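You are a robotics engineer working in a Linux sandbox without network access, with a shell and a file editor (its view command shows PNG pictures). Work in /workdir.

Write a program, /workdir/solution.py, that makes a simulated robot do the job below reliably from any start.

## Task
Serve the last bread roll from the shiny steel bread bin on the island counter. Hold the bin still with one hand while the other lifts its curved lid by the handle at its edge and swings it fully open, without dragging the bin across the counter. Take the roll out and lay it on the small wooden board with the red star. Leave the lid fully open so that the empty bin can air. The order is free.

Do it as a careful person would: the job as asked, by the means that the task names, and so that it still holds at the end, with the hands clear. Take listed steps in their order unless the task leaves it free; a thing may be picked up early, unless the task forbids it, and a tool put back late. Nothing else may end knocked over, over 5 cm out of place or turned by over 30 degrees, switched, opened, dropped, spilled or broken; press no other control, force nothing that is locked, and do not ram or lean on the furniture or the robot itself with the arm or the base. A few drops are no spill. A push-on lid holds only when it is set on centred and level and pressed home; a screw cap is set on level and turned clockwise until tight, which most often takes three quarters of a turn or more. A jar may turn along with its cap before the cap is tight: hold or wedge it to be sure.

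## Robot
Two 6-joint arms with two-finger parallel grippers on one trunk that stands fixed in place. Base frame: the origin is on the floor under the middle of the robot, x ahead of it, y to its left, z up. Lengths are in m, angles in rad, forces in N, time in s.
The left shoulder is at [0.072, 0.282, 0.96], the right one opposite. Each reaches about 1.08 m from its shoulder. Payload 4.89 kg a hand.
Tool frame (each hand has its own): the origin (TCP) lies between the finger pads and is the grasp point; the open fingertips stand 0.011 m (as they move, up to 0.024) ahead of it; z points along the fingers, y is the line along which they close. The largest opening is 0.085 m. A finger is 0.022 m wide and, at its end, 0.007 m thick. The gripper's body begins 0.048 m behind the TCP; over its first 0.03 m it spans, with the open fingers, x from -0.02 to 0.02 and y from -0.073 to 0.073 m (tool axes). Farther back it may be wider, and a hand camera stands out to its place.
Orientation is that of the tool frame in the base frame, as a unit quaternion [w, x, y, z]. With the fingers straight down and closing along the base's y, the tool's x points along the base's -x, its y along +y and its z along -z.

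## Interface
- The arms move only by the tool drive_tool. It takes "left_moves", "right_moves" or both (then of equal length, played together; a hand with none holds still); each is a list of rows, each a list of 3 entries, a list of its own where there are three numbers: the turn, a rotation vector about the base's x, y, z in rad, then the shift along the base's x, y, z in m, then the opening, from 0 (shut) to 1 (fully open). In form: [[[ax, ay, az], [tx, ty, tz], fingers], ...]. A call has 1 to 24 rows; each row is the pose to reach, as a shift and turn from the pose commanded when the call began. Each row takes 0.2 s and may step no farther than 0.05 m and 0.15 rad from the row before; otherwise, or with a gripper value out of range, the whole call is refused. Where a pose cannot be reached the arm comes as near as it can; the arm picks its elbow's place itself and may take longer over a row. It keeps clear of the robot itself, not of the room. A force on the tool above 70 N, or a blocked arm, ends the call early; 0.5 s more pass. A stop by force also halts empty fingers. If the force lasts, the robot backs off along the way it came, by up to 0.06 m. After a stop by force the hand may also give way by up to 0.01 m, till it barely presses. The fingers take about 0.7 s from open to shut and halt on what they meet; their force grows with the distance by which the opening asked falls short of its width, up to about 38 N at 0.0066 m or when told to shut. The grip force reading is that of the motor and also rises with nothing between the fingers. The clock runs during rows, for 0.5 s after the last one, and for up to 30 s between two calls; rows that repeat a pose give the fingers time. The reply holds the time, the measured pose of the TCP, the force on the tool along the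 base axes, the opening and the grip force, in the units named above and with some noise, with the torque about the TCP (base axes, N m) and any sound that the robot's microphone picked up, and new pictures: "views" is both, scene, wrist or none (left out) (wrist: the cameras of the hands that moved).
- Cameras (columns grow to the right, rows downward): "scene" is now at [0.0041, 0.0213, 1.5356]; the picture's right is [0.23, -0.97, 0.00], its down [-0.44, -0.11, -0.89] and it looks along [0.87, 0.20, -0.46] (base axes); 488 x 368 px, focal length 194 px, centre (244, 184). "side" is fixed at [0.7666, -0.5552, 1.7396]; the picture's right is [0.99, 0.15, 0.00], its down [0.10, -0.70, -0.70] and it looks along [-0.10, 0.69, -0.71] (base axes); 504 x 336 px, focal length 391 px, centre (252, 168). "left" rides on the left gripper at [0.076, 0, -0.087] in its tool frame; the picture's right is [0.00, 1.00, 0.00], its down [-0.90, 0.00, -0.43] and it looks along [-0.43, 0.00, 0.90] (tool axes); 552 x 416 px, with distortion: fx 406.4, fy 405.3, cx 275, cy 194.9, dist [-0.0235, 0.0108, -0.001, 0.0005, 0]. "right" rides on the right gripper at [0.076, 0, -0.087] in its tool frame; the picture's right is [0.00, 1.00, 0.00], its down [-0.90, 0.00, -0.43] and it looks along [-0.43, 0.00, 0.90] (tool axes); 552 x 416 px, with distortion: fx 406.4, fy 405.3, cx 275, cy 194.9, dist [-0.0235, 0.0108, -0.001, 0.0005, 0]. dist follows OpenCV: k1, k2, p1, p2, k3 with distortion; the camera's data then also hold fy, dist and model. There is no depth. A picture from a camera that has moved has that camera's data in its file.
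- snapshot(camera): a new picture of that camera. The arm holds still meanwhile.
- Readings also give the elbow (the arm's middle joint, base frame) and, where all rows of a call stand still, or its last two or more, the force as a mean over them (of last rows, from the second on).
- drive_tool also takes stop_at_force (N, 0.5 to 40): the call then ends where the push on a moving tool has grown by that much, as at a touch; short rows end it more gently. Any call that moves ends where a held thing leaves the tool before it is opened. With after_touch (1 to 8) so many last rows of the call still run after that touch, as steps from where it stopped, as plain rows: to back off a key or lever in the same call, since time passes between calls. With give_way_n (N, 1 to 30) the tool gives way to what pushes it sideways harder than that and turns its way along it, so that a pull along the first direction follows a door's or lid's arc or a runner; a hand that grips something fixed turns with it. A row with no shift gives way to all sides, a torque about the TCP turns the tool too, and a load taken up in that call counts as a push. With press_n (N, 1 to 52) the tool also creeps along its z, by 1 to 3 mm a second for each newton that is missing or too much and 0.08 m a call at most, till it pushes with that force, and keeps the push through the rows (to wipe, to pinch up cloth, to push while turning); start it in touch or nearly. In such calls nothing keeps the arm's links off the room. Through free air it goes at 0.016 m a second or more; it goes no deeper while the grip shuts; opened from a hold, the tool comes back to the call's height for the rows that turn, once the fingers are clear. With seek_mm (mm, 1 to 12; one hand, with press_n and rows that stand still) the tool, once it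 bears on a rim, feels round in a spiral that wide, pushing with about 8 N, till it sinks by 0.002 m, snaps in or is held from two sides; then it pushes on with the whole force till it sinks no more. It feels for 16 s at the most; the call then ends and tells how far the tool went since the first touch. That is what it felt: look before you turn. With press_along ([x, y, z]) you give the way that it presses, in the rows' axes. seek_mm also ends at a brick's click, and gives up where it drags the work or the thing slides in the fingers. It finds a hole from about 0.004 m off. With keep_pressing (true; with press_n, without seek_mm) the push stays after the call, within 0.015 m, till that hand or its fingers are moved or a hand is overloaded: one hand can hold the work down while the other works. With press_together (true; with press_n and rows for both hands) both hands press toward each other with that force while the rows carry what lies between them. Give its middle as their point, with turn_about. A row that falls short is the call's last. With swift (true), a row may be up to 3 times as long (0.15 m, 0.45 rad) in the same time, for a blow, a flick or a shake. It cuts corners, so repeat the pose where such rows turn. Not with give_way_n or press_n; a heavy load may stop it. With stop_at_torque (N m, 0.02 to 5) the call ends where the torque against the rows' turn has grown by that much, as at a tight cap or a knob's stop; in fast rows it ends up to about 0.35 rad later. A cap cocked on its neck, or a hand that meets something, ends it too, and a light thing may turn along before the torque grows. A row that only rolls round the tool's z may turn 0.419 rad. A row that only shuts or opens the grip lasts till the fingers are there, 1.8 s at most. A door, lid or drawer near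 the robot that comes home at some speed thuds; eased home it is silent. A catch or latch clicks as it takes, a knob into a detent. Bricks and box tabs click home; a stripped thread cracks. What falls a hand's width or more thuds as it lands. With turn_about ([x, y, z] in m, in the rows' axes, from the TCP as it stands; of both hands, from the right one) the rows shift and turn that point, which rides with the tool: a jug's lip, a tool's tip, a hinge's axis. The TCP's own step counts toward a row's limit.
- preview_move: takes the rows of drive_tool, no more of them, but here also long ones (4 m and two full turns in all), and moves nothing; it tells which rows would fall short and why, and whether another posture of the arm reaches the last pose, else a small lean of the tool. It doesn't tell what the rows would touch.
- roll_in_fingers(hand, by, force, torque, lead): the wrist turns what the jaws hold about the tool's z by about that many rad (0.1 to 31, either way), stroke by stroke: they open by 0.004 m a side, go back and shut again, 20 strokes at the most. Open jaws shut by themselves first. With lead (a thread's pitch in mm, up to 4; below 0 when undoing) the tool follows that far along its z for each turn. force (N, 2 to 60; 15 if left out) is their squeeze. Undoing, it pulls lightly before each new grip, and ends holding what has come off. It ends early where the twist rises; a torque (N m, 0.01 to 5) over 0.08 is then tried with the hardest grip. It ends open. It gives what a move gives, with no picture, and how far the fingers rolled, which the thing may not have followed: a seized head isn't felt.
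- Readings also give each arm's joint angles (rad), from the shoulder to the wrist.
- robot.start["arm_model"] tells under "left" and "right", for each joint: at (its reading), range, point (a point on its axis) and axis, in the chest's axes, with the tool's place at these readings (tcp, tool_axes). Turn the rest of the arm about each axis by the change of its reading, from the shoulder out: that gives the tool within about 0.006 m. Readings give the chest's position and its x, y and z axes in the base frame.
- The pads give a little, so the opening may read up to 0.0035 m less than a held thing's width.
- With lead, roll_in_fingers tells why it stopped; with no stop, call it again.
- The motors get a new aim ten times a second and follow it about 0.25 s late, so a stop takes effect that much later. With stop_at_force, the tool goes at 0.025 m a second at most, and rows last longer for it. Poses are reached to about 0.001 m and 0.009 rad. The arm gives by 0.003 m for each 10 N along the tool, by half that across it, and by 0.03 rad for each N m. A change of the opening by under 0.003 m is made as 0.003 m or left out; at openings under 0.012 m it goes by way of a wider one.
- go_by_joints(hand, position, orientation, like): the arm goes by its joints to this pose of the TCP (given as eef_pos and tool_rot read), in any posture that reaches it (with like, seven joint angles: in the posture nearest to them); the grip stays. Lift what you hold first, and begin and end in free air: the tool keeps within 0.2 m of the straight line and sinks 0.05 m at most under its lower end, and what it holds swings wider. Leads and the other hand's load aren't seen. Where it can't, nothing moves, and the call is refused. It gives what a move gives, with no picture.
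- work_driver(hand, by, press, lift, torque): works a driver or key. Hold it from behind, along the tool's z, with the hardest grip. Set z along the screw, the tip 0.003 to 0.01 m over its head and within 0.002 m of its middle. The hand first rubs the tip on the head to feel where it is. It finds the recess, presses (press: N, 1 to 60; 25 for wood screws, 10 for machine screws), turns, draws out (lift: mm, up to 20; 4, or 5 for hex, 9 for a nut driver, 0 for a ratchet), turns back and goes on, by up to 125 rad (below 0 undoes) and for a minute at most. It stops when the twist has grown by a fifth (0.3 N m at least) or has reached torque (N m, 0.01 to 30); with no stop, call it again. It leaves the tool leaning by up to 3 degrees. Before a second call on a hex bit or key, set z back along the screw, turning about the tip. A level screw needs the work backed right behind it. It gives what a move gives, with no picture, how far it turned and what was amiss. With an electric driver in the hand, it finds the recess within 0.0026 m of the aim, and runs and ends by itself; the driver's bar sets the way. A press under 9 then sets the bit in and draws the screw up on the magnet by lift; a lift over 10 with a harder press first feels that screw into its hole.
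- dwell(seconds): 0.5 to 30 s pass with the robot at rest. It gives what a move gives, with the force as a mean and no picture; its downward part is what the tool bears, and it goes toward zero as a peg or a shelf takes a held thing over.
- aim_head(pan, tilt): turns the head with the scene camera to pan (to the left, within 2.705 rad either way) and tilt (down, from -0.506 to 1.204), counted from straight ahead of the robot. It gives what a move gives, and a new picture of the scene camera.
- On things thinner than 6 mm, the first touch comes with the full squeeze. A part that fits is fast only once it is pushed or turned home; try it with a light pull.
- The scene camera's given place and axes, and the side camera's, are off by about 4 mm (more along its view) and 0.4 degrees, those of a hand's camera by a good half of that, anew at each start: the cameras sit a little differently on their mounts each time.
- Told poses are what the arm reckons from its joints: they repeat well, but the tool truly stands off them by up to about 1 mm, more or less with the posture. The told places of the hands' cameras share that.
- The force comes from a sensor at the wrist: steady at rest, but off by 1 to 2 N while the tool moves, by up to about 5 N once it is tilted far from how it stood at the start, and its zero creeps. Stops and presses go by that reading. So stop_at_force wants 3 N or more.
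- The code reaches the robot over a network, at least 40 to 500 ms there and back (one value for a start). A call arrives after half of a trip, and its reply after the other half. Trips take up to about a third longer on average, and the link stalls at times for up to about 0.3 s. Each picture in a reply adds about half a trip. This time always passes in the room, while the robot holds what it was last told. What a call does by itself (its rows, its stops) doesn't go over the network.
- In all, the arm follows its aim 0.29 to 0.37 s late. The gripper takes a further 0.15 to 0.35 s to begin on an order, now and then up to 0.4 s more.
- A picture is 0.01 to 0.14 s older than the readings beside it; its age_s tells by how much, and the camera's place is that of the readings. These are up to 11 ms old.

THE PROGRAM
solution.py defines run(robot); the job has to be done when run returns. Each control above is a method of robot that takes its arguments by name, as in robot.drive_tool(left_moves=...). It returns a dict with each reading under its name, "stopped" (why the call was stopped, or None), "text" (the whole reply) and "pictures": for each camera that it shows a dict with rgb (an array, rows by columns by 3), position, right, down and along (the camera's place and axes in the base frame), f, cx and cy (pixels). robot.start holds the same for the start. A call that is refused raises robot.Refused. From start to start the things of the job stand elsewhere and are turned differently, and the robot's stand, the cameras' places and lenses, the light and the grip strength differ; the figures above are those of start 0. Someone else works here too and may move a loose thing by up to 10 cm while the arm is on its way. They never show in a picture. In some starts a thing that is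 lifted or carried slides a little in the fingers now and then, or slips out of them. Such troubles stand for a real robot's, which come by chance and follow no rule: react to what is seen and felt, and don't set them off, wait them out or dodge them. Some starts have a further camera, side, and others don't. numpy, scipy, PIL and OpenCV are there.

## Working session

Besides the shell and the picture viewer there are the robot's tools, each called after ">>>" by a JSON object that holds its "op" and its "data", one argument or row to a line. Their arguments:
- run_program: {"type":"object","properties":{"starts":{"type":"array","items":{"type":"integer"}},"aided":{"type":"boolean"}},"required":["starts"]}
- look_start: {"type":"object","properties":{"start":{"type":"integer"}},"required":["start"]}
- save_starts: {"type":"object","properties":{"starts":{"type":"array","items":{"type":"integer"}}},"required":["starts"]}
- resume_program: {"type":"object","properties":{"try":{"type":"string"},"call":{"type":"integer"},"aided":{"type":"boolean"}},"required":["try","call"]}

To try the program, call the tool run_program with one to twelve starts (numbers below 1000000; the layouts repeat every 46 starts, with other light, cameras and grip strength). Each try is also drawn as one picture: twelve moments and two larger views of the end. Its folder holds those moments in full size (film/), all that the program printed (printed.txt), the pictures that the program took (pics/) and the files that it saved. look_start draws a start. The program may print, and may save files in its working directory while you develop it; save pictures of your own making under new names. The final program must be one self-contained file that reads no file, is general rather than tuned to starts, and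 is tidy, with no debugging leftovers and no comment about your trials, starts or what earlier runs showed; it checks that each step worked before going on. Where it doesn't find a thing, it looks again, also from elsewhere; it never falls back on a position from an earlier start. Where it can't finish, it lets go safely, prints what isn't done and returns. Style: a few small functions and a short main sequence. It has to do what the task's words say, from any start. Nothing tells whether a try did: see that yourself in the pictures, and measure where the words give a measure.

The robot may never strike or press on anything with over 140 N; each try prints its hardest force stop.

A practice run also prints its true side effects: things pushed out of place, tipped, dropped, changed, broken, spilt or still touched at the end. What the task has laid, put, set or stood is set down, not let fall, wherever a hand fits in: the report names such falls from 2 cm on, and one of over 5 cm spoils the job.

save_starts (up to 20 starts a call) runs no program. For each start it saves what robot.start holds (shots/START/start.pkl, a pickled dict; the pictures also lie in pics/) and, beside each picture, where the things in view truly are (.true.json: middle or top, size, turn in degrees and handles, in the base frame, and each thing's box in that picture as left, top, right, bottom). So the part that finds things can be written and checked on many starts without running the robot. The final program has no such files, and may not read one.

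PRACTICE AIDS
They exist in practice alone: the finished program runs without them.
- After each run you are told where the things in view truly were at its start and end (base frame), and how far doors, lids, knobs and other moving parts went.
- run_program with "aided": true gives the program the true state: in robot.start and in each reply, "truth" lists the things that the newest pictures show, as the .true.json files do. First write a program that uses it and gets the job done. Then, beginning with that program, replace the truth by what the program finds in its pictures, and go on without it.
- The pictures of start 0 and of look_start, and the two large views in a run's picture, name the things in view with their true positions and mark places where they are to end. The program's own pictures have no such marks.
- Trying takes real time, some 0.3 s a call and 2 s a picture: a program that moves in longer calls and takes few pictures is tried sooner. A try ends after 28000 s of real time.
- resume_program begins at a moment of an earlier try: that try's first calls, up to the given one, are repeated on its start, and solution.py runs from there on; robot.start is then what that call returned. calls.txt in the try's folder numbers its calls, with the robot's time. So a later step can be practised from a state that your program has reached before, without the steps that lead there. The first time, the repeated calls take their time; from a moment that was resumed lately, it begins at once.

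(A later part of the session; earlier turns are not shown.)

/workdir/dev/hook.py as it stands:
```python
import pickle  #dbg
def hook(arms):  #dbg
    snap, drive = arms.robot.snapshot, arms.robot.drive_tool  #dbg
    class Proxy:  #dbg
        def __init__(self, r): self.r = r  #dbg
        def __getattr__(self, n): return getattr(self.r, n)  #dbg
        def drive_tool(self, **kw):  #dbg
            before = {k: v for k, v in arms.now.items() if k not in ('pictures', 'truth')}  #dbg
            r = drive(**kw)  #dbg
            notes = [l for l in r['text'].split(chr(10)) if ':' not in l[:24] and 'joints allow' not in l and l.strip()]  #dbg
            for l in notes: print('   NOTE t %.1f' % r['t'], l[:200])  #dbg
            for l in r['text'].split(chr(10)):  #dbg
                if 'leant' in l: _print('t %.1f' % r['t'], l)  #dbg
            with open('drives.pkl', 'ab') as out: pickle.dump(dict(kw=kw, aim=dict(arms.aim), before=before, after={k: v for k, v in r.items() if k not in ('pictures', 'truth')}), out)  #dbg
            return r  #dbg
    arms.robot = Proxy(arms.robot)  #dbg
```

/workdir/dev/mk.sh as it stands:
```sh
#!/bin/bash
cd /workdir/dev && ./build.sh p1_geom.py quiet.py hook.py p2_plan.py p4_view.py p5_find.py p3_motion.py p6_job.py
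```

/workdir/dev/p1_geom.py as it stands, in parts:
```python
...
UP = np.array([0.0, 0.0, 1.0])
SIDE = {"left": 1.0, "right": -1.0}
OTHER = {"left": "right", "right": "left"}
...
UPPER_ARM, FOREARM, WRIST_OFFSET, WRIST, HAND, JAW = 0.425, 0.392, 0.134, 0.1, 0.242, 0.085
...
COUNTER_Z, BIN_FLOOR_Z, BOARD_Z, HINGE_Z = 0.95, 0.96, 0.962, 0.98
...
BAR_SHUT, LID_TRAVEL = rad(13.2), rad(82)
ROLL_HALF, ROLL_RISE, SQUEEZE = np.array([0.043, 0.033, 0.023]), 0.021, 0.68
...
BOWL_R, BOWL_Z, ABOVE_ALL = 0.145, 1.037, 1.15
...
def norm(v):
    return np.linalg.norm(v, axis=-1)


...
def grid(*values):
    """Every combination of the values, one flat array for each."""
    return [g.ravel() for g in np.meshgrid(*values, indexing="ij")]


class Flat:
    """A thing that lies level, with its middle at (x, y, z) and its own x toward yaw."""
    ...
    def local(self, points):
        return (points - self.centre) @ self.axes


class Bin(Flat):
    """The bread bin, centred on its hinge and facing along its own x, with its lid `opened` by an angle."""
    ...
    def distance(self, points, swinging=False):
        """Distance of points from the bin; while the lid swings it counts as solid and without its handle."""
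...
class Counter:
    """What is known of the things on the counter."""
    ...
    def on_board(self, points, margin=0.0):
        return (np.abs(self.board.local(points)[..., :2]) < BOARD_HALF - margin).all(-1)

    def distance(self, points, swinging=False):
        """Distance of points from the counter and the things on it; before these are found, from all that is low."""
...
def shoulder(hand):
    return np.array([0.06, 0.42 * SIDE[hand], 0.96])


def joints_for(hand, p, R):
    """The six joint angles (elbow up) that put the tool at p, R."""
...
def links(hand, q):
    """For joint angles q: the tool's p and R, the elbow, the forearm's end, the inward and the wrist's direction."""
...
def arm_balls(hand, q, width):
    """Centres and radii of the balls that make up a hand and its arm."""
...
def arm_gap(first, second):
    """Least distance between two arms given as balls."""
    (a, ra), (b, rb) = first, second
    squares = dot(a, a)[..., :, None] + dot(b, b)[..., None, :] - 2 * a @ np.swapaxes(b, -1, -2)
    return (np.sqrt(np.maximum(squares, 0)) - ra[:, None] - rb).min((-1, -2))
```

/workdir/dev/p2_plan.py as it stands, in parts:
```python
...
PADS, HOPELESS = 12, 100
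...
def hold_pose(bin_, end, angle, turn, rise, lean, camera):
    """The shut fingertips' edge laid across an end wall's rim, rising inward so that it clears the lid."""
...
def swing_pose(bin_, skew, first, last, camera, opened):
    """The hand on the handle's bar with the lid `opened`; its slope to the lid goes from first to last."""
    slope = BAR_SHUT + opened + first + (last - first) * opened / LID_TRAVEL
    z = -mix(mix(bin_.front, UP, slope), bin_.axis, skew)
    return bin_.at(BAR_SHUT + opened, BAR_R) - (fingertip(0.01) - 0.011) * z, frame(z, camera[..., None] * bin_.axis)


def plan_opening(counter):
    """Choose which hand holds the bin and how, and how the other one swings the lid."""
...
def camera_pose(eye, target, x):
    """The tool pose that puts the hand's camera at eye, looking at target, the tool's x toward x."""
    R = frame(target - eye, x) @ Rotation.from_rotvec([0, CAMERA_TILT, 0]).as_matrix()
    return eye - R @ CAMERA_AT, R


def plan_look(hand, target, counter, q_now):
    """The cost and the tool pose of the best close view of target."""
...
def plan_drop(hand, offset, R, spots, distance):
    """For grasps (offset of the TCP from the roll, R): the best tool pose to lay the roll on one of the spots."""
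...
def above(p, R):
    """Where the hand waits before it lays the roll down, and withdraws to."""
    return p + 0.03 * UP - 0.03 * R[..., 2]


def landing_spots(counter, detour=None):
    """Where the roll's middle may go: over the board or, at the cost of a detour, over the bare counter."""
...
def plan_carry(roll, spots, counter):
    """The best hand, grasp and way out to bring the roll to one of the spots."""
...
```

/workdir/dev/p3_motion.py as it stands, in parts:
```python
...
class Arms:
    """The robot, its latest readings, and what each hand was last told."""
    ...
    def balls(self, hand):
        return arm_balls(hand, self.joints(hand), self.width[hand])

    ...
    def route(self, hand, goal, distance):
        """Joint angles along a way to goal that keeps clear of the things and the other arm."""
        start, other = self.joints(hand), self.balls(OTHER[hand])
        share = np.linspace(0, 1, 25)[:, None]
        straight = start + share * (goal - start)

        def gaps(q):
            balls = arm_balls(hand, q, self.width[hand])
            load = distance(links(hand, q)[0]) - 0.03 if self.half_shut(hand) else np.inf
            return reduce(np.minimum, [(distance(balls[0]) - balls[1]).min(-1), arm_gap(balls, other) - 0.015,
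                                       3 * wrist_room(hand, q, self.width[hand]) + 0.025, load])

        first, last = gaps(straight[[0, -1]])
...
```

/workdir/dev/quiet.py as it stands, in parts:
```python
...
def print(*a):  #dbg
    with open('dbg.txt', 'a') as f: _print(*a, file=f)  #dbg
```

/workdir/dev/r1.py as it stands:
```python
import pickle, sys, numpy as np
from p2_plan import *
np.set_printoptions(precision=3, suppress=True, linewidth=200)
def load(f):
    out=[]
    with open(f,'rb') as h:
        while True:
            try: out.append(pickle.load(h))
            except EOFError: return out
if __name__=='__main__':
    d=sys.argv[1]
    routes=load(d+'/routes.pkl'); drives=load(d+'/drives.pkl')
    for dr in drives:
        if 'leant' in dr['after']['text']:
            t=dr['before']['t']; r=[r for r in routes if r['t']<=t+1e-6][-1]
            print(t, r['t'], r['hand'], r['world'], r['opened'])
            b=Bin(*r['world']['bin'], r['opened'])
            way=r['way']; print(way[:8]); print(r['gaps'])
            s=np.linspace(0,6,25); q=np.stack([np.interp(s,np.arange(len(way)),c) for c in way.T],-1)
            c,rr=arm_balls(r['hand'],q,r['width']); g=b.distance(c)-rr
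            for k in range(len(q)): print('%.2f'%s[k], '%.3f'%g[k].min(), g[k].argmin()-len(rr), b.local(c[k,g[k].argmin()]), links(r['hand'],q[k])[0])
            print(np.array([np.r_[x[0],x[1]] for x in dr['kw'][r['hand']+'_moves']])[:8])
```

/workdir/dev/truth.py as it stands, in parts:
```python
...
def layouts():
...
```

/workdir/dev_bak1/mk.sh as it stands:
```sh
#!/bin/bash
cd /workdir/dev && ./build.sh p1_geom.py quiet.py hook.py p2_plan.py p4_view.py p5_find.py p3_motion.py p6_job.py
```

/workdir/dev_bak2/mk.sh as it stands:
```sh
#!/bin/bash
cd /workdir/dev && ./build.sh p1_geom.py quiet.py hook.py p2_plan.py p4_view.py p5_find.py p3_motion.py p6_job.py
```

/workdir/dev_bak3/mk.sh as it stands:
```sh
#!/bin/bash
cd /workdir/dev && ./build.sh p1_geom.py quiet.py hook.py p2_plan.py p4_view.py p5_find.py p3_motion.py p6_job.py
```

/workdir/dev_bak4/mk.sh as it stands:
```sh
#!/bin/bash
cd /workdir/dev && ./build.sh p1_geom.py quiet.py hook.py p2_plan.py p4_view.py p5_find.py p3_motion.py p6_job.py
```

```bash
cd /workdir/dev && cat > r2.py <<'EOF'
from r1 import *
d=sys.argv[1]
routes=load(d+'/routes.pkl'); drives=load(d+'/drives.pkl')
r=[r for r in routes if r['t']>168 and r['hand']=='left'][0]
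print(r['t'], r['world'], r['opened'])
b=Bin(*r['world']['bin'], r['opened'])
way=r['way']; print(way[:8]); print(r['gaps'])
s=np.linspace(0,4,25); q=np.stack([np.interp(s,np.arange(len(way)),c) for c in way.T],-1)
c,rr=arm_balls(r['hand'],q,r['width']); g=b.distance(c)-rr
for k in range(len(q)): print('%.2f'%s[k], '%.3f'%g[k].min(), g[k].argmin()-len(rr), b.local(c[k,g[k].argmin()]), links(r['hand'],q[k])[0])
dr=[x for x in drives if x['before']['t']>=r['t']-1e-6][0]
rows=dr['kw']['left_moves']; p0,R0=dr['aim']['left']
print('aim',p0,'told',dr['before']['left_eef_pos'], dr['before']['left_joint angles'])
for row in rows[:8]:
    p=p0+row[1]; R=Rotation.from_rotvec(row[0]).as_matrix()@R0
    q=joints_for('left',p,R); c,rr=arm_balls('left',q,JAW); g=b.distance(c)-rr
    print(np.r_[row[0],row[1]], q, '%.3f'%g.min(), g.argmin()-len(rr))
EOF
python3 r2.py ../runs/040_start38
```

```text
173.5 {'bin': array([0.823, 0.195, 2.569]), 'board': array([ 0.913, -0.121,  1.595]), 'bowl': array([ 0.833, -0.394,  0.   ]), 'bare': None} 1.4311699866353502
[[ 0.595  1.138  0.552  2.548  2.128 -2.585]
 [ 0.463  0.993  0.566  2.545  2.061 -2.502]
 [ 0.335  0.854  0.578  2.538  1.994 -2.419]
 [ 0.214  0.726  0.587  2.523  1.928 -2.335]
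 [ 0.103  0.614  0.591  2.499  1.863 -2.25 ]
 [ 0.004  0.521  0.589  2.462  1.8   -2.163]
 [-0.081  0.45   0.581  2.411  1.74  -2.073]
 [-0.15   0.402  0.567  2.346  1.683 -1.981]]
[0.018 0.042 0.08  0.099 0.114 0.124 0.131 0.136 0.138 0.138 0.137 0.134 0.131 0.127 0.122 0.118 0.114 0.112 0.112 0.114 0.118 0.123 0.129 0.135 0.141]
0.00 0.018 -12 [-0.012  0.226  0.112] [ 0.881 -0.143  1.033]
0.17 0.001 -12 [-0.009  0.209  0.129] [ 0.891 -0.126  1.055]
0.33 -0.010 -12 [-0.004  0.193  0.147] [ 0.9   -0.109  1.076]
0.50 -0.008 -12 [0.001 0.176 0.165] [ 0.909 -0.091  1.098]
0.67 0.006 -12 [0.007 0.16  0.182] [ 0.916 -0.073  1.119]
0.83 0.024 -12 [0.014 0.143 0.199] [ 0.923 -0.055  1.141]
1.00 0.042 -11 [0.016 0.172 0.217] [ 0.929 -0.037  1.162]
1.17 0.058 -11 [0.023 0.157 0.233] [ 0.934 -0.018  1.183]
1.33 0.075 -12 [0.037 0.098 0.25 ] [ 0.938 -0.     1.203]
1.50 0.086 -12 [0.047 0.083 0.266] [0.941 0.018 1.223]
1.67 0.101 -12 [0.056 0.069 0.282] [0.944 0.037 1.244]
1.83 0.113 -15 [0.044 0.203 0.28 ] [0.946 0.056 1.264]
2.00 0.127 -15 [0.051 0.19  0.296] [0.946 0.075 1.284]
2.17 0.140 -15 [0.059 0.177 0.31 ] [0.947 0.092 1.302]
2.33 0.155 -15 [0.067 0.165 0.324] [0.946 0.11  1.32 ]
2.50 0.170 -15 [0.075 0.153 0.338] [0.945 0.127 1.338]
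2.67 0.186 -15 [0.084 0.142 0.352] [0.943 0.144 1.356]
2.83 0.202 -15 [0.094 0.131 0.366] [0.941 0.162 1.374]
3.00 0.218 -15 [0.103 0.12  0.379] [0.937 0.179 1.391]
3.17 0.230 -15 [0.113 0.111 0.391] [0.934 0.194 1.407]
3.33 0.243 -15 [0.122 0.101 0.403] [0.93  0.209 1.422]
3.50 0.256 -15 [0.132 0.093 0.415] [0.926 0.224 1.437]
3.67 0.269 -15 [0.142 0.085 0.426] [0.921 0.239 1.452]
3.83 0.283 -15 [0.152 0.077 0.437] [0.916 0.254 1.466]
4.00 0.297 -15 [0.163 0.069 0.449] [0.91  0.268 1.481]
aim [ 0.881 -0.143  1.033] told [0.8812, -0.1435, 1.033] [0.595, 1.138, 0.0, 0.552, 2.548, 2.128, -2.585]
[-0.035 -0.018  0.025  0.012  0.02   0.026] [ 0.569  1.109  0.555  2.547  2.115 -2.569] -0.002 -12
[-0.069 -0.036  0.05   0.022  0.041  0.052] [ 0.542  1.08   0.558  2.547  2.101 -2.552] -0.011 -12
[-0.103 -0.055  0.074  0.032  0.062  0.077] [ 0.516  1.051  0.56   2.546  2.088 -2.536] -0.001 -12
[-0.136 -0.075  0.097  0.04   0.084  0.103] [ 0.49   1.022  0.563  2.545  2.074 -2.519] 0.020 -12
[-0.169 -0.096  0.12   0.047  0.106  0.129] [ 0.464  0.994  0.566  2.545  2.061 -2.503] 0.042 -11
[-0.202 -0.117  0.144  0.054  0.129  0.154] [ 0.437  0.964  0.568  2.543  2.047 -2.485] 0.062 -11
[-0.235 -0.138  0.166  0.058  0.152  0.18 ] [ 0.41   0.935  0.571  2.542  2.033 -2.468] 0.080 -12
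[-0.267 -0.161  0.188  0.062  0.176  0.205] [ 0.383  0.906  0.574  2.54   2.019 -2.45 ] 0.097 -12
```

```bash
cd /workdir/dev && cat truth.py && echo ------ && cat t7.py && echo ------ && cat t6.py | head -50; ls ../shots | wc -l; nproc
```

```text
import pickle, json, glob, os, numpy as np
def layouts():
    out={}
    for i in sorted(int(d) for d in os.listdir('/workdir/shots')):
        th={}
        for f in glob.glob(f'/workdir/shots/{i}/pics/*.true.json'):
            for t in json.load(open(f))['things']: th[t['name']]=t
        b=th['bread bin']; l=th['bread bin lid']; o=th['breakfast board']
        ax=l['axis']
        facing=np.arctan2(ax[1],ax[0])+np.pi/2
        h=np.array(l['handles'][0])-l['pivot']; f2=np.arctan2(h[1],h[0])%(2*np.pi)
        out[i]=dict(bin=(b['centre'][0],b['centre'][1],np.radians(b['yaw']-90)%(2*np.pi)),f2=f2,board=(o['centre'][0],o['centre'][1],np.radians(o['yaw']+90)),things=th)
    return out
------
from p1_geom import *
np.set_printoptions(suppress=True,linewidth=190)
q5s=np.arange(0.3,2.81,0.2); print('   ',q5s.round(1))
for q4 in np.arange(0.2,4.5,0.3):
    row=[]
    for q5 in q5s:
        q=np.array([[0,0.4,1.2,q4,q5,q6] for q6 in np.arange(-3,3,0.1)])
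        cen,r=arm_balls('left',q,JAW); n=41
        d=norm(cen[:,:36,None]-cen[:,None,n+3:n+12])-r[:36,None]-r[n+3:n+12]
        row.append(d.min())
    print('%.1f'%q4,(np.array(row)*1000).round().astype(int))
------
import pickle,numpy as np,importlib.util
spec=importlib.util.spec_from_file_location('old','/workdir/runs/010_start3/solution.py'); old=importlib.util.module_from_spec(spec); spec.loader.exec_module(old); old.print=print
from ov import load
globals().update({k:v for k,v in vars(old).items() if not k.startswith('__')})
L=load('010_start3'); e=L[10]
c=Counter(); c.bin=Bin(0.8773,0.2097,2.9829,rad(81.4)); c.board=Flat(0.836,-0.108,0.036,BOARD_Z); c.bowl=Flat(0.89,-0.33,0,BOWL_Z)
roll=Flat(0.8612,0.2838,4.5168,0.981); p,R,cost=grasps('left',roll,c.distance); way,wc=ways_out('left',p,R,roll,c)
k=(norm(R[:,:,2]-[0.59,0.67,-0.45])+norm(R[:,:,0]-[0.3,0.34,0.89])+0.01*cost).argmin(); P=Carry(0,'left',np.vstack([p[k],way[k]]),R[k]); print(R[k].round(2),cost[k],wc[k])
a=Arms.__new__(Arms); a.now=e['now']; a.width=e['width']
way=a.route('left',joints_for('left',P.path[3],P.R),c.distance)
np.set_printoptions(suppress=True,linewidth=150)
print(np.c_[way,links('left',way)[0]].round(2)); print(P.path[3]+[-0.0493,0.1321,0.1338])
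cen,r=arm_balls('left',way,JAW)
n=len(hand_balls(JAW))
d=norm(cen[:,:n,None]-cen[:,None,n:])-r[:n,None]-r[n:]
print(n, 'cam vs arm balls'); print(np.c_[way[:,4:],d[:,35]].round(3)[8:]); print('hand vs'); print(d[:,:39].min(1).round(3)[8:])
open('way.txt','w').write(repr(way.round(4).tolist()))
34
2
```

>>> {"op": "save_starts", "data": {
  "starts": [34,35,36,37,38,39,40,41,42,43,44,45]
}}

```text
shots/34: start.pkl, pics/000_scene.true.json, pics/000_right.true.json, pics/000_left.true.json, pics/000_side.true.json
shots/35: start.pkl, pics/000_scene.true.json, pics/000_right.true.json, pics/000_left.true.json, pics/000_side.true.json
shots/36: start.pkl, pics/000_scene.true.json, pics/000_right.true.json, pics/000_left.true.json, pics/000_side.true.json
shots/37: start.pkl, pics/000_scene.true.json, pics/000_right.true.json, pics/000_left.true.json, pics/000_side.true.json
shots/38: start.pkl, pics/000_scene.true.json, pics/000_right.true.json, pics/000_left.true.json, pics/000_side.true.json
shots/39: start.pkl, pics/000_scene.true.json, pics/000_right.true.json, pics/000_left.true.json, pics/000_side.true.json
shots/40: start.pkl, pics/000_scene.true.json, pics/000_right.true.json, pics/000_left.true.json, pics/000_side.true.json
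shots/41: start.pkl, pics/000_scene.true.json, pics/000_right.true.json, pics/000_left.true.json, pics/000_side.true.json
shots/42: start.pkl, pics/000_scene.true.json, pics/000_right.true.json, pics/000_left.true.json, pics/000_side.true.json
shots/43: start.pkl, pics/000_scene.true.json, pics/000_right.true.json, pics/000_left.true.json, pics/000_side.true.json
shots/44: start.pkl, pics/000_scene.true.json, pics/000_right.true.json, pics/000_left.true.json, pics/000_side.true.json
shots/45: start.pkl, pics/000_scene.true.json, pics/000_right.true.json, pics/000_left.true.json, pics/000_side.true.json
```

```bash
cd /workdir/dev && cat > r3.py <<'EOF'
# corpus of route problems
import pickle, glob, re, sys, builtins
import p2_plan
from p2_plan import *
from truth import layouts
p2_plan.print=lambda *a:None
LOOK={"left": ((0.56, 0.3, 1.45), 0.2), "right": ((0.56, -0.2, 1.45), -0.02)}
home={h: joints_for(h,*camera_pose(np.array(e),np.array([0.85,y,HINGE_Z]),[-1,0,0])) for h,(e,y) in LOOK.items()}
part=int(sys.argv[1]); rng=np.random.default_rng(part); jobs=[]
for i,L in layouts().items():
    if i%2!=part: continue
    def world(opened):
        c=Counter(); c.bin=Bin(*L['bin'],opened); c.board=Flat(*L['board'],BOARD_Z)
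        b=L['things'].get('fruit bowl'); c.bowl=b and Flat(*b['centre'][:2],0,BOWL_Z)
        sp=np.stack(grid(np.arange(0.62,0.8,0.06),np.arange(-0.2,0.3,0.06),[COUNTER_Z]),-1)
        sp=sp[(c.distance(sp+0.09*UP)>0.07)&~c.on_board(sp,-0.05)]
        c.bare=sp[np.argsort(np.maximum(*(norm(sp-shoulder(h)) for h in SIDE)))][:6]
        return c
    def add(tag,c,hand,a,b,w,oq=None,ow=JAW):
        jobs.append(dict(layout=i,tag=tag,c=c,hand=hand,start=a,goal=b,width=w,oq=home[OTHER[hand]] if oq is None else oq,ow=ow))
    c=world(0); _,ho,op,hold,swing=plan_opening(c)
    (p,R),(bp,bR)=hold_pose(c.bin,*hold),swing_pose(c.bin,*swing,0.0)
    qb=joints_for(op,bp-0.09*bR[:,2],bR); qh=joints_for(ho,p+0.06*UP,R)
    add('to bar',c,op,home[op],qb,0.026); add('to hold',c,ho,home[ho],qh,0.0,qb,0.026)
    c=world(LID_TRAVEL); bp,bR=swing_pose(c.bin,*swing,LID_TRAVEL); qb=joints_for(op,bp-0.05*bR[:,2],bR); q={op:qb,ho:qh}
    add('back1',c,'left',q['left'],home['left'],JAW,q['right'],0.02); add('back2',c,'right',q['right'],home['right'],JAW)
    for n in range(3):
        xy=c.bin.centre+rng.uniform(-0.1,0.1)*c.bin.axis+rng.uniform(0.0,0.06)*c.bin.front
        roll=Flat(xy[0],xy[1],rng.uniform(0,np.pi),BIN_FLOOR_Z+ROLL_RISE)
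        looks={h:plan_look(h,roll.centre,c,home[h]) for h in SIDE}; lh=min(looks,key=lambda h:looks[h][0]); ql=joints_for(lh,*looks[lh][1:])
        add('look',c,lh,home[lh],ql,JAW)
        plan=plan_carry(roll,landing_spots(c),c)
        if plan.cost>3: plan=plan_carry(roll,landing_spots(c,3),c)
        if plan.cost>=HOPELESS: print(i,'hopeless'); continue
        h=plan.hand; q3=joints_for(h,plan.path[3],plan.R)
        add('to roll',c,h,ql if h==lh else home[h],q3,JAW)
        (p,),(R,),(cost,)=plan_drop(h,(plan.path[0]-roll.centre)[None],plan.R[None],landing_spots(c,3),c.distance)
        qa=joints_for(h,above(p,R),R)
        add('carry',c,h,q3,qa,0.048); add('leave',c,h,qa,home[h],JAW)
pickle.dump(jobs,open(f'jobs{part}.pkl','wb')); print(len(jobs))
EOF
export OMP_NUM_THREADS=1 OPENBLAS_NUM_THREADS=1; (timeout 560 python3 r3.py 0 & timeout 560 python3 r3.py 1; wait)
```

```text
10 hopeless
365
368
```

```bash
cd /workdir/dev && cat > r4.py <<'EOF'
import pickle, sys, time, builtins, io
import p3_motion
from p3_motion import *
p3_motion.print=lambda *a:None
p3_motion.pickle=type('P',(),{'dump':staticmethod(lambda *a:None)})
p3_motion.open=lambda *a: io.BytesIO()
part=int(sys.argv[1]); seeds=int(sys.argv[2]); res=[]
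for j in pickle.load(open(f'jobs{part}.pkl','rb')):
  for seed in range(seeds):
    a=Arms.__new__(Arms); h=j['hand']; o=OTHER[h]; a.chance=np.random.default_rng(seed)
    a.now={'t':0,h+'_joint angles':np.insert(j['start'],2,0),o+'_joint angles':np.insert(j['oq'],2,0)}; a.width={h:j['width'],o:j['ow']}
    t=time.process_time(); way=a.route(h,j['goal'],j['c'].distance); t=time.process_time()-t
    if way is None: res.append((j['layout'],j['tag'],None,None,None,t,0)); continue
    ps,Rs=links(h,way)[:2]
    turns=Rotation.from_matrix(Rs[1:]@np.swapaxes(Rs[:-1],1,2)).magnitude()
    rows=np.r_[0,np.cumsum(np.maximum(norm(np.diff(ps,axis=0))/0.035,turns/0.095)+1e-6)]
    marks=np.linspace(0,rows[-1],int(rows[-1])+2); qr=np.stack([np.interp(marks,rows,q) for q in way.T],-1)
    s=np.linspace(0,len(qr)-1,8*(len(qr)-1)+1); q=np.stack([np.interp(s,np.arange(len(qr)),c) for c in qr.T],-1)
    b=arm_balls(h,q,j['width']); g=(j['c'].distance(b[0])-b[1]).min(-1); ga=arm_gap(b,a.balls(o))
    res.append((j['layout'],j['tag'],g.min(),min(g[0],g[-1]),ga.min(),t,len(qr)))
    if t<0.03*(1 if len(way)<30 else 3) : break
pickle.dump(res,open(f'res{part}.pkl','wb'))
EOF
cat > r5.py <<'EOF'
import pickle, numpy as np
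r=pickle.load(open('res0.pkl','rb'))+pickle.load(open('res1.pkl','rb'))
print(len(r),'routes; none:',[(x[0],x[1]) for x in r if x[2] is None])
ok=[x for x in r if x[2] is not None]
print('time mean %.2f max %.2f; rows mean %.0f max %d'%(np.mean([x[5] for x in r]),max(x[5] for x in r),np.mean([x[6] for x in ok]),max(x[6] for x in ok)),'least arm gap %.3f'%min(x[4] for x in ok))
for lim in (0,0.005,0.01,0.015): print('gap <',lim,sum(x[2]<lim for x in ok),'of which below the ends by 3 mm',sum(x[2]<lim and x[2]<x[3]-0.003 for x in ok))
for x in sorted(ok,key=lambda x:x[2])[:14]: print(x[0],x[1],'min %.3f ends %.3f arm %.3f t %.1f rows %d'%x[2:])
EOF
export OMP_NUM_THREADS=1 OPENBLAS_NUM_THREADS=1; (timeout 560 python3 r4.py 0 3 & timeout 560 python3 r4.py 1 3; wait); python3 r5.py
```

```text
1211 routes; none: []
time mean 0.07 max 0.57; rows mean 30 max 78 least arm gap 0.019
gap < 0 8 of which below the ends by 3 mm 8
gap < 0.005 11 of which below the ends by 3 mm 11
gap < 0.01 22 of which below the ends by 3 mm 18
gap < 0.015 33 of which below the ends by 3 mm 26
16 leave min -0.008 ends 0.044 arm 0.041 t 0.1 rows 66
16 carry min -0.008 ends 0.051 arm 0.025 t 0.2 rows 62
16 leave min -0.007 ends 0.044 arm 0.029 t 0.2 rows 54
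43 leave min -0.003 ends 0.028 arm 0.087 t 0.1 rows 60
2 leave min -0.003 ends 0.018 arm 0.114 t 0.1 rows 46
43 carry min -0.001 ends 0.028 arm 0.083 t 0.1 rows 74
22 leave min -0.000 ends 0.054 arm 0.032 t 0.2 rows 62
43 leave min -0.000 ends 0.028 arm 0.088 t 0.1 rows 48
43 leave min 0.002 ends 0.038 arm 0.084 t 0.2 rows 74
2 leave min 0.004 ends 0.018 arm 0.086 t 0.1 rows 32
22 leave min 0.005 ends 0.038 arm 0.054 t 0.2 rows 56
43 leave min 0.005 ends 0.028 arm 0.062 t 0.1 rows 51
39 carry min 0.007 ends 0.055 arm 0.046 t 0.2 rows 73
13 to roll min 0.007 ends 0.007 arm 0.095 t 0.0 rows 20
```

```bash
cd /workdir/dev && python3 - <<'EOF'
s=open('p3_motion.py').read()
s=s.replace("        share = np.linspace(0, 1, 25)[:, None]\n","        share = np.sin(np.linspace(0, np.pi / 2, 101))[:, None] ** 2  # Finest near the ends, where things are close.\n")
open('p3_motion.py','w').write(s)
EOF
sed -i 's/if t<0.03\*(1 if len(way)<30 else 3) : break/if t<0.06: break/' r4.py
export OMP_NUM_THREADS=1 OPENBLAS_NUM_THREADS=1; (timeout 560 python3 r4.py 0 3 & timeout 560 python3 r4.py 1 3; wait); python3 r5.py
```

```text
1213 routes; none: []
time mean 0.31 max 2.55; rows mean 29 max 75 least arm gap 0.019
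gap < 0 0 of which below the ends by 3 mm 0
gap < 0.005 0 of which below the ends by 3 mm 0
gap < 0.01 4 of which below the ends by 3 mm 0
gap < 0.015 9 of which below the ends by 3 mm 2
13 to roll min 0.007 ends 0.007 arm 0.095 t 0.0 rows 20
13 carry min 0.010 ends 0.010 arm 0.049 t 0.9 rows 26
13 carry min 0.010 ends 0.010 arm 0.078 t 0.3 rows 29
13 carry min 0.010 ends 0.010 arm 0.047 t 0.3 rows 29
13 to roll min 0.011 ends 0.011 arm 0.101 t 0.5 rows 26
13 to roll min 0.011 ends 0.011 arm 0.104 t 0.4 rows 32
13 to roll min 0.011 ends 0.011 arm 0.071 t 0.3 rows 33
43 leave min 0.014 ends 0.028 arm 0.033 t 1.8 rows 55
43 leave min 0.015 ends 0.028 arm 0.035 t 2.1 rows 48
45 leave min 0.016 ends 0.058 arm 0.030 t 1.7 rows 37
43 leave min 0.017 ends 0.028 arm 0.043 t 2.2 rows 35
2 leave min 0.018 ends 0.018 arm 0.086 t 0.9 rows 35
2 leave min 0.018 ends 0.018 arm 0.049 t 0.3 rows 36
2 leave min 0.018 ends 0.018 arm 0.083 t 0.3 rows 30
```

```bash
cd /workdir/dev && ./mk.sh && ls ../runs | sed 's/.*start//' | sort -n | uniq | tr '\n' ' '
```

```text
1067 ../solution.py
0 1 2 3 4 5 6 7 8 9 10 11 12 13 14 15 16 17 18 19 20 21 24 25 27 28 29 34 35 36 37 38 39 40 41 42 43 44 45 46 59 68 77 93 115 140 162 187 210 235 257 282 304 329 352 376 399 442 446 488 493 525 536 582 673 707 753 799 845 970 1021 1068 1116 1163 1210 1258 1306 1353 1400 1447 1496 4601 9217 23025 46013 92010 138029 460006 920014 
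```

>>> {"op": "run_program", "data": {
  "starts": [38,2016,2043,2002,2022,2039,2013,2045,2062,2026,2040,2067]
}}

```text
start 38: the program ran to its end; ended at 345 s after 163 calls; force stops 0; side effects: none; picture: runs/042_start38/film.png
truly, at the start (base frame, m): bread bin middle [0.825, 0.195, 1.029], turned -123.0 degrees; bread bin lid middle [0.762, 0.236, 1.06], turned to -0.0 degrees (shut 0.0, open 82.0); breakfast board middle [0.917, -0.119, 0.956], turned 2.0 degrees
truly, at the end (base frame, m): bread bin middle [0.825, 0.195, 1.029], turned -123.0 degrees; bread bin lid middle [0.883, 0.158, 1.065], turned to 82.0 degrees (shut 0.0, open 82.0); bread roll middle [0.917, -0.08, 0.983]; breakfast board middle [0.917, -0.119, 0.956], turned 2.0 degrees
truly, parts that move: bread bin lid turns from 0 (shut) to 82 (open) degrees: -0 at the start, -0 to 82 on the way, 82 at the end; tin cupboard top drawer slides from 0 (shut) to 225 (open) mm: 0 at the start, 0 to 0 on the way, 0 at the end
t 239.9 the left forearm leant on something, up to 38 N
t 243.8 the left forearm leant on something, up to 83 N
t 250.8 the left forearm leant on something, up to 83 N
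t 257.5 the left forearm leant on something, up to 79 N
t 261.5 the left forearm leant on something, up to 27 N
t 263.6 the left forearm leant on something, up to 26 N

start 2016: the program ran to its end; ended at 252 s after 131 calls; force stops 0; side effects: none; picture: runs/042_start2016/film.png
truly, at the start (base frame, m): bread bin middle [0.825, 0.195, 1.029], turned -123.0 degrees; bread bin lid middle [0.762, 0.236, 1.06], turned to -0.0 degrees (shut 0.0, open 82.0); breakfast board middle [0.917, -0.119, 0.956], turned 2.0 degrees
truly, at the end (base frame, m): bread bin middle [0.825, 0.195, 1.029], turned -123.0 degrees; bread bin lid middle [0.883, 0.158, 1.065], turned to 82.0 degrees (shut 0.0, open 82.0); bread roll middle [0.919, -0.081, 0.983]; breakfast board middle [0.917, -0.119, 0.956], turned 2.0 degrees
truly, parts that move: bread bin lid turns from 0 (shut) to 82 (open) degrees: -0 at the start, -0 to 82 on the way, 82 at the end; tin cupboard top drawer slides from 0 (shut) to 225 (open) mm: 0 at the start, 0 to 0 on the way, 0 at the end
t 150.1 the left forearm leant on something, up to 34 N
t 154.1 the left forearm leant on something, up to 83 N
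t 160.8 the left forearm leant on something, up to 83 N
t 167.1 the left forearm leant on something, up to 80 N
t 170.6 the left forearm leant on something, up to 28 N
t 172.5 the left forearm leant on something, up to 27 N

start 2043: the program ran to its end; ended at 179 s after 92 calls; force stops 0; side effects: none; picture: runs/042_start2043/film.png
truly, at the start (base frame, m): bread bin middle [0.893, 0.192, 1.029], turned -147.0 degrees; bread bin lid middle [0.853, 0.255, 1.06], turned to -0.0 degrees (shut 0.0, open 82.0); breakfast board middle [0.865, -0.123, 0.956], turned -179.0 degrees
truly, at the end (base frame, m): bread bin middle [0.893, 0.192, 1.029], turned -147.0 degrees; bread bin lid middle [0.93, 0.134, 1.065], turned to 82.0 degrees (shut 0.0, open 82.0); bread roll middle [0.865, -0.119, 0.982]; breakfast board middle [0.865, -0.123, 0.956], turned -179.0 degrees
truly, parts that move: bread bin lid turns from 0 (shut) to 82 (open) degrees: -0 at the start, -0 to 82 on the way, 82 at the end; tin cupboard top drawer slides from 0 (shut) to 225 (open) mm: 0 at the start, 0 to 0 on the way, 0 at the end; salad cupboard top drawer slides from 0 (shut) to 225 (open) mm: 0 at the start, 0 to 0 on the way, 0 at the end

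start 2002: the program ran to its end; ended at 178 s after 90 calls; force stops 0; side effects: none; picture: runs/042_start2002/film.png
truly, at the start (base frame, m): bread bin middle [0.811, 0.149, 1.029], turned -113.0 degrees; bread bin lid middle [0.742, 0.178, 1.06], turned to -0.0 degrees (shut 0.0, open 82.0); breakfast board middle [0.695, -0.159, 0.956], turned 0.0 degrees
truly, at the end (base frame, m): bread bin middle [0.811, 0.149, 1.029], turned -113.0 degrees; bread bin lid middle [0.875, 0.123, 1.065], turned to 82.0 degrees (shut 0.0, open 82.0); bread roll middle [0.696, -0.154, 0.982]; breakfast board middle [0.695, -0.159, 0.956], turned 0.0 degrees
truly, parts that move: bread bin lid turns from 0 (shut) to 82 (open) degrees: -0 at the start, -0 to 82 on the way, 82 at the end; tin cupboard top drawer slides from 0 (shut) to 225 (open) mm: 0 at the start, 0 to 0 on the way, 0 at the end

start 2022: the program ran to its end; ended at 202 s after 88 calls; force stops 0; side effects: none; picture: runs/042_start2022/film.png
truly, at the start (base frame, m): bread bin middle [0.91, 0.2, 1.029], turned -90.0 degrees; bread bin lid middle [0.835, 0.2, 1.06], turned to -0.0 degrees (shut 0.0, open 82.0); breakfast board middle [0.805, -0.092, 0.956], turned 84.0 degrees
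truly, at the end (base frame, m): bread bin middle [0.91, 0.2, 1.029], turned -90.0 degrees; bread bin lid middle [0.979, 0.2, 1.065], turned to 82.0 degrees (shut 0.0, open 82.0); bread roll middle [0.809, -0.093, 0.982]; breakfast board middle [0.805, -0.092, 0.956], turned 84.0 degrees; apple middle [0.793, -0.33, 0.988], turned 90.0 degrees
truly, parts that move: bread bin lid turns from 0 (shut) to 82 (open) degrees: -0 at the start, -0 to 82 on the way, 82 at the end; tin cupboard top drawer slides from 0 (shut) to 225 (open) mm: 0 at the start, 0 to 0 on the way, 0 at the end; salad cupboard top drawer slides from 0 (shut) to 225 (open) mm: 0 at the start, 0 to 0 on the way, 0 at the end

start 2039: the program ran to its end; ended at 192 s after 91 calls; force stops 0; side effects: none; picture: runs/042_start2039/film.png
truly, at the start (base frame, m): bread bin middle [0.825, 0.3, 1.029], turned -122.0 degrees; bread bin lid middle [0.761, 0.34, 1.06], turned to -0.0 degrees (shut 0.0, open 82.0); breakfast board middle [0.818, -0.012, 0.956], turned 115.0 degrees
truly, at the end (base frame, m): bread bin middle [0.825, 0.3, 1.029], turned -122.0 degrees; bread bin lid middle [0.883, 0.264, 1.065], turned to 82.0 degrees (shut 0.0, open 82.0); bread roll middle [0.819, -0.008, 0.982]; breakfast board middle [0.818, -0.012, 0.956], turned 115.0 degrees; apple middle [0.793, -0.33, 0.988], turned 90.0 degrees
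truly, parts that move: bread bin lid turns from 0 (shut) to 82 (open) degrees: -0 at the start, -0 to 82 on the way, 82 at the end; tin cupboard top drawer slides from 0 (shut) to 225 (open) mm: 0 at the start, 0 to 0 on the way, 0 at the end

start 2013: the program ran to its end; ended at 175 s after 90 calls; force stops 0; side effects: none; picture: runs/042_start2013/film.png
truly, at the start (base frame, m): bread bin middle [0.833, 0.146, 1.029], turned -83.0 degrees; bread bin lid middle [0.759, 0.137, 1.06], turned to -0.0 degrees (shut 0.0, open 82.0); breakfast board middle [0.806, -0.155, 0.956], turned -102.0 degrees
truly, at the end (base frame, m): bread bin middle [0.833, 0.146, 1.029], turned -83.0 degrees; bread bin lid middle [0.901, 0.155, 1.065], turned to 82.0 degrees (shut 0.0, open 82.0); bread roll middle [0.808, -0.159, 0.982]; breakfast board middle [0.806, -0.155, 0.956], turned -102.0 degrees
truly, parts that move: bread bin lid turns from 0 (shut) to 82 (open) degrees: -0 at the start, -0 to 82 on the way, 82 at the end; tin cupboard top drawer slides from 0 (shut) to 225 (open) mm: 0 at the start, 0 to 0 on the way, 0 at the end

start 2045: the program ran to its end; ended at 205 s after 94 calls; force stops 0; side effects: none; picture: runs/042_start2045/film.png
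truly, at the start (base frame, m): bread bin middle [0.842, 0.204, 1.029], turned -60.0 degrees; bread bin lid middle [0.777, 0.167, 1.06], turned to -0.0 degrees (shut 0.0, open 82.0); breakfast board middle [0.888, -0.151, 0.956], turned 95.0 degrees
truly, at the end (base frame, m): bread bin middle [0.842, 0.204, 1.029], turned -60.0 degrees; bread bin lid middle [0.902, 0.238, 1.065], turned to 82.0 degrees (shut 0.0, open 82.0); bread roll middle [0.889, -0.148, 0.982]; breakfast board middle [0.888, -0.151, 0.956], turned 95.0 degrees
truly, parts that move: bread bin lid turns from 0 (shut) to 82 (open) degrees: -0 at the start, -0 to 82 on the way, 82 at the end; tin cupboard top drawer slides from 0 (shut) to 225 (open) mm: 0 at the start, 0 to 0 on the way, 0 at the end; salad cupboard top drawer slides from 0 (shut) to 225 (open) mm: 0 at the start, 0 to 0 on the way, 0 at the end

start 2062: the program ran to its end; ended at 272 s after 137 calls; force stops 0; side effects: none; picture: runs/042_start2062/film.png
truly, at the start (base frame, m): bread bin middle [0.825, 0.195, 1.029], turned -123.0 degrees; bread bin lid middle [0.762, 0.236, 1.06], turned to -0.0 degrees (shut 0.0, open 82.0); breakfast board middle [0.917, -0.119, 0.956], turned 2.0 degrees
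truly, at the end (base frame, m): bread bin middle [0.825, 0.195, 1.029], turned -123.0 degrees; bread bin lid middle [0.883, 0.158, 1.065], turned to 82.0 degrees (shut 0.0, open 82.0); bread roll middle [0.918, -0.079, 0.983]; breakfast board middle [0.917, -0.119, 0.956], turned 2.0 degrees
truly, parts that move: bread bin lid turns from 0 (shut) to 82 (open) degrees: -0 at the start, -0 to 82 on the way, 82 at the end; tin cupboard top drawer slides from 0 (shut) to 225 (open) mm: 0 at the start, 0 to 0 on the way, 0 at the end
t 161.8 the left forearm leant on something, up to 33 N
t 165.9 the left forearm leant on something, up to 83 N
t 173.0 the left forearm leant on something, up to 86 N
t 179.4 the left forearm leant on something, up to 79 N
t 183.5 the left forearm leant on something, up to 27 N
t 185.5 the left forearm leant on something, up to 25 N

start 2026: the program ran to its end; ended at 175 s after 91 calls; force stops 0; side effects: none; picture: runs/042_start2026/film.png
truly, at the start (base frame, m): bread bin middle [0.895, 0.178, 1.029], turned -90.0 degrees; bread bin lid middle [0.82, 0.178, 1.06], turned to -0.0 degrees (shut 0.0, open 82.0); breakfast board middle [0.944, -0.079, 0.956], turned 80.0 degrees
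truly, at the end (base frame, m): bread bin middle [0.895, 0.178, 1.029], turned -90.0 degrees; bread bin lid middle [0.964, 0.178, 1.065], turned to 82.0 degrees (shut 0.0, open 82.0); bread roll middle [0.927, -0.076, 0.982]; breakfast board middle [0.944, -0.079, 0.956], turned 80.0 degrees
truly, parts that move: bread bin lid turns from 0 (shut) to 82 (open) degrees: -0 at the start, -0 to 82 on the way, 82 at the end; tin cupboard top drawer slides from 0 (shut) to 225 (open) mm: 0 at the start, 0 to 0 on the way, 0 at the end

start 2040: the program ran to its end; ended at 195 s after 90 calls; force stops 0; side effects: none; picture: runs/042_start2040/film.png
truly, at the start (base frame, m): bread bin middle [0.86, 0.15, 1.029], turned -90.0 degrees; bread bin lid middle [0.785, 0.15, 1.06], turned to -0.0 degrees (shut 0.0, open 82.0); breakfast board middle [0.814, -0.093, 0.956], turned 97.0 degrees
truly, at the end (base frame, m): bread bin middle [0.86, 0.15, 1.029], turned -90.0 degrees; bread bin lid middle [0.929, 0.15, 1.065], turned to 82.0 degrees (shut 0.0, open 82.0); bread roll middle [0.816, -0.092, 0.982]; breakfast board middle [0.814, -0.093, 0.956], turned 97.0 degrees
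truly, parts that move: bread bin lid turns from 0 (shut) to 82 (open) degrees: -0 at the start, -0 to 82 on the way, 82 at the end; tin cupboard top drawer slides from 0 (shut) to 225 (open) mm: 0 at the start, 0 to 0 on the way, 0 at the end

start 2067: the program ran to its end; ended at 226 s after 91 calls; force stops 0; side effects: none; picture: runs/042_start2067/film.png
truly, at the start (base frame, m): bread bin middle [0.841, 0.216, 1.029], turned -117.0 degrees; bread bin lid middle [0.774, 0.251, 1.06], turned to -0.0 degrees (shut 0.0, open 82.0); breakfast board middle [0.918, -0.111, 0.956], turned 148.0 degrees
truly, at the end (base frame, m): bread bin middle [0.841, 0.216, 1.029], turned -117.0 degrees; bread bin lid middle [0.901, 0.185, 1.066], turned to 81.4 degrees (shut 0.0, open 82.0); bread roll middle [0.911, -0.123, 0.982]; breakfast board middle [0.918, -0.111, 0.956], turned 148.0 degrees
truly, parts that move: bread bin lid turns from 0 (shut) to 82 (open) degrees: -0 at the start, -0 to 81.4 on the way, 81.4 at the end; tin cupboard top drawer slides from 0 (shut) to 225 (open) mm: 0 at the start, 0 to 0 on the way, 0 at the end
```

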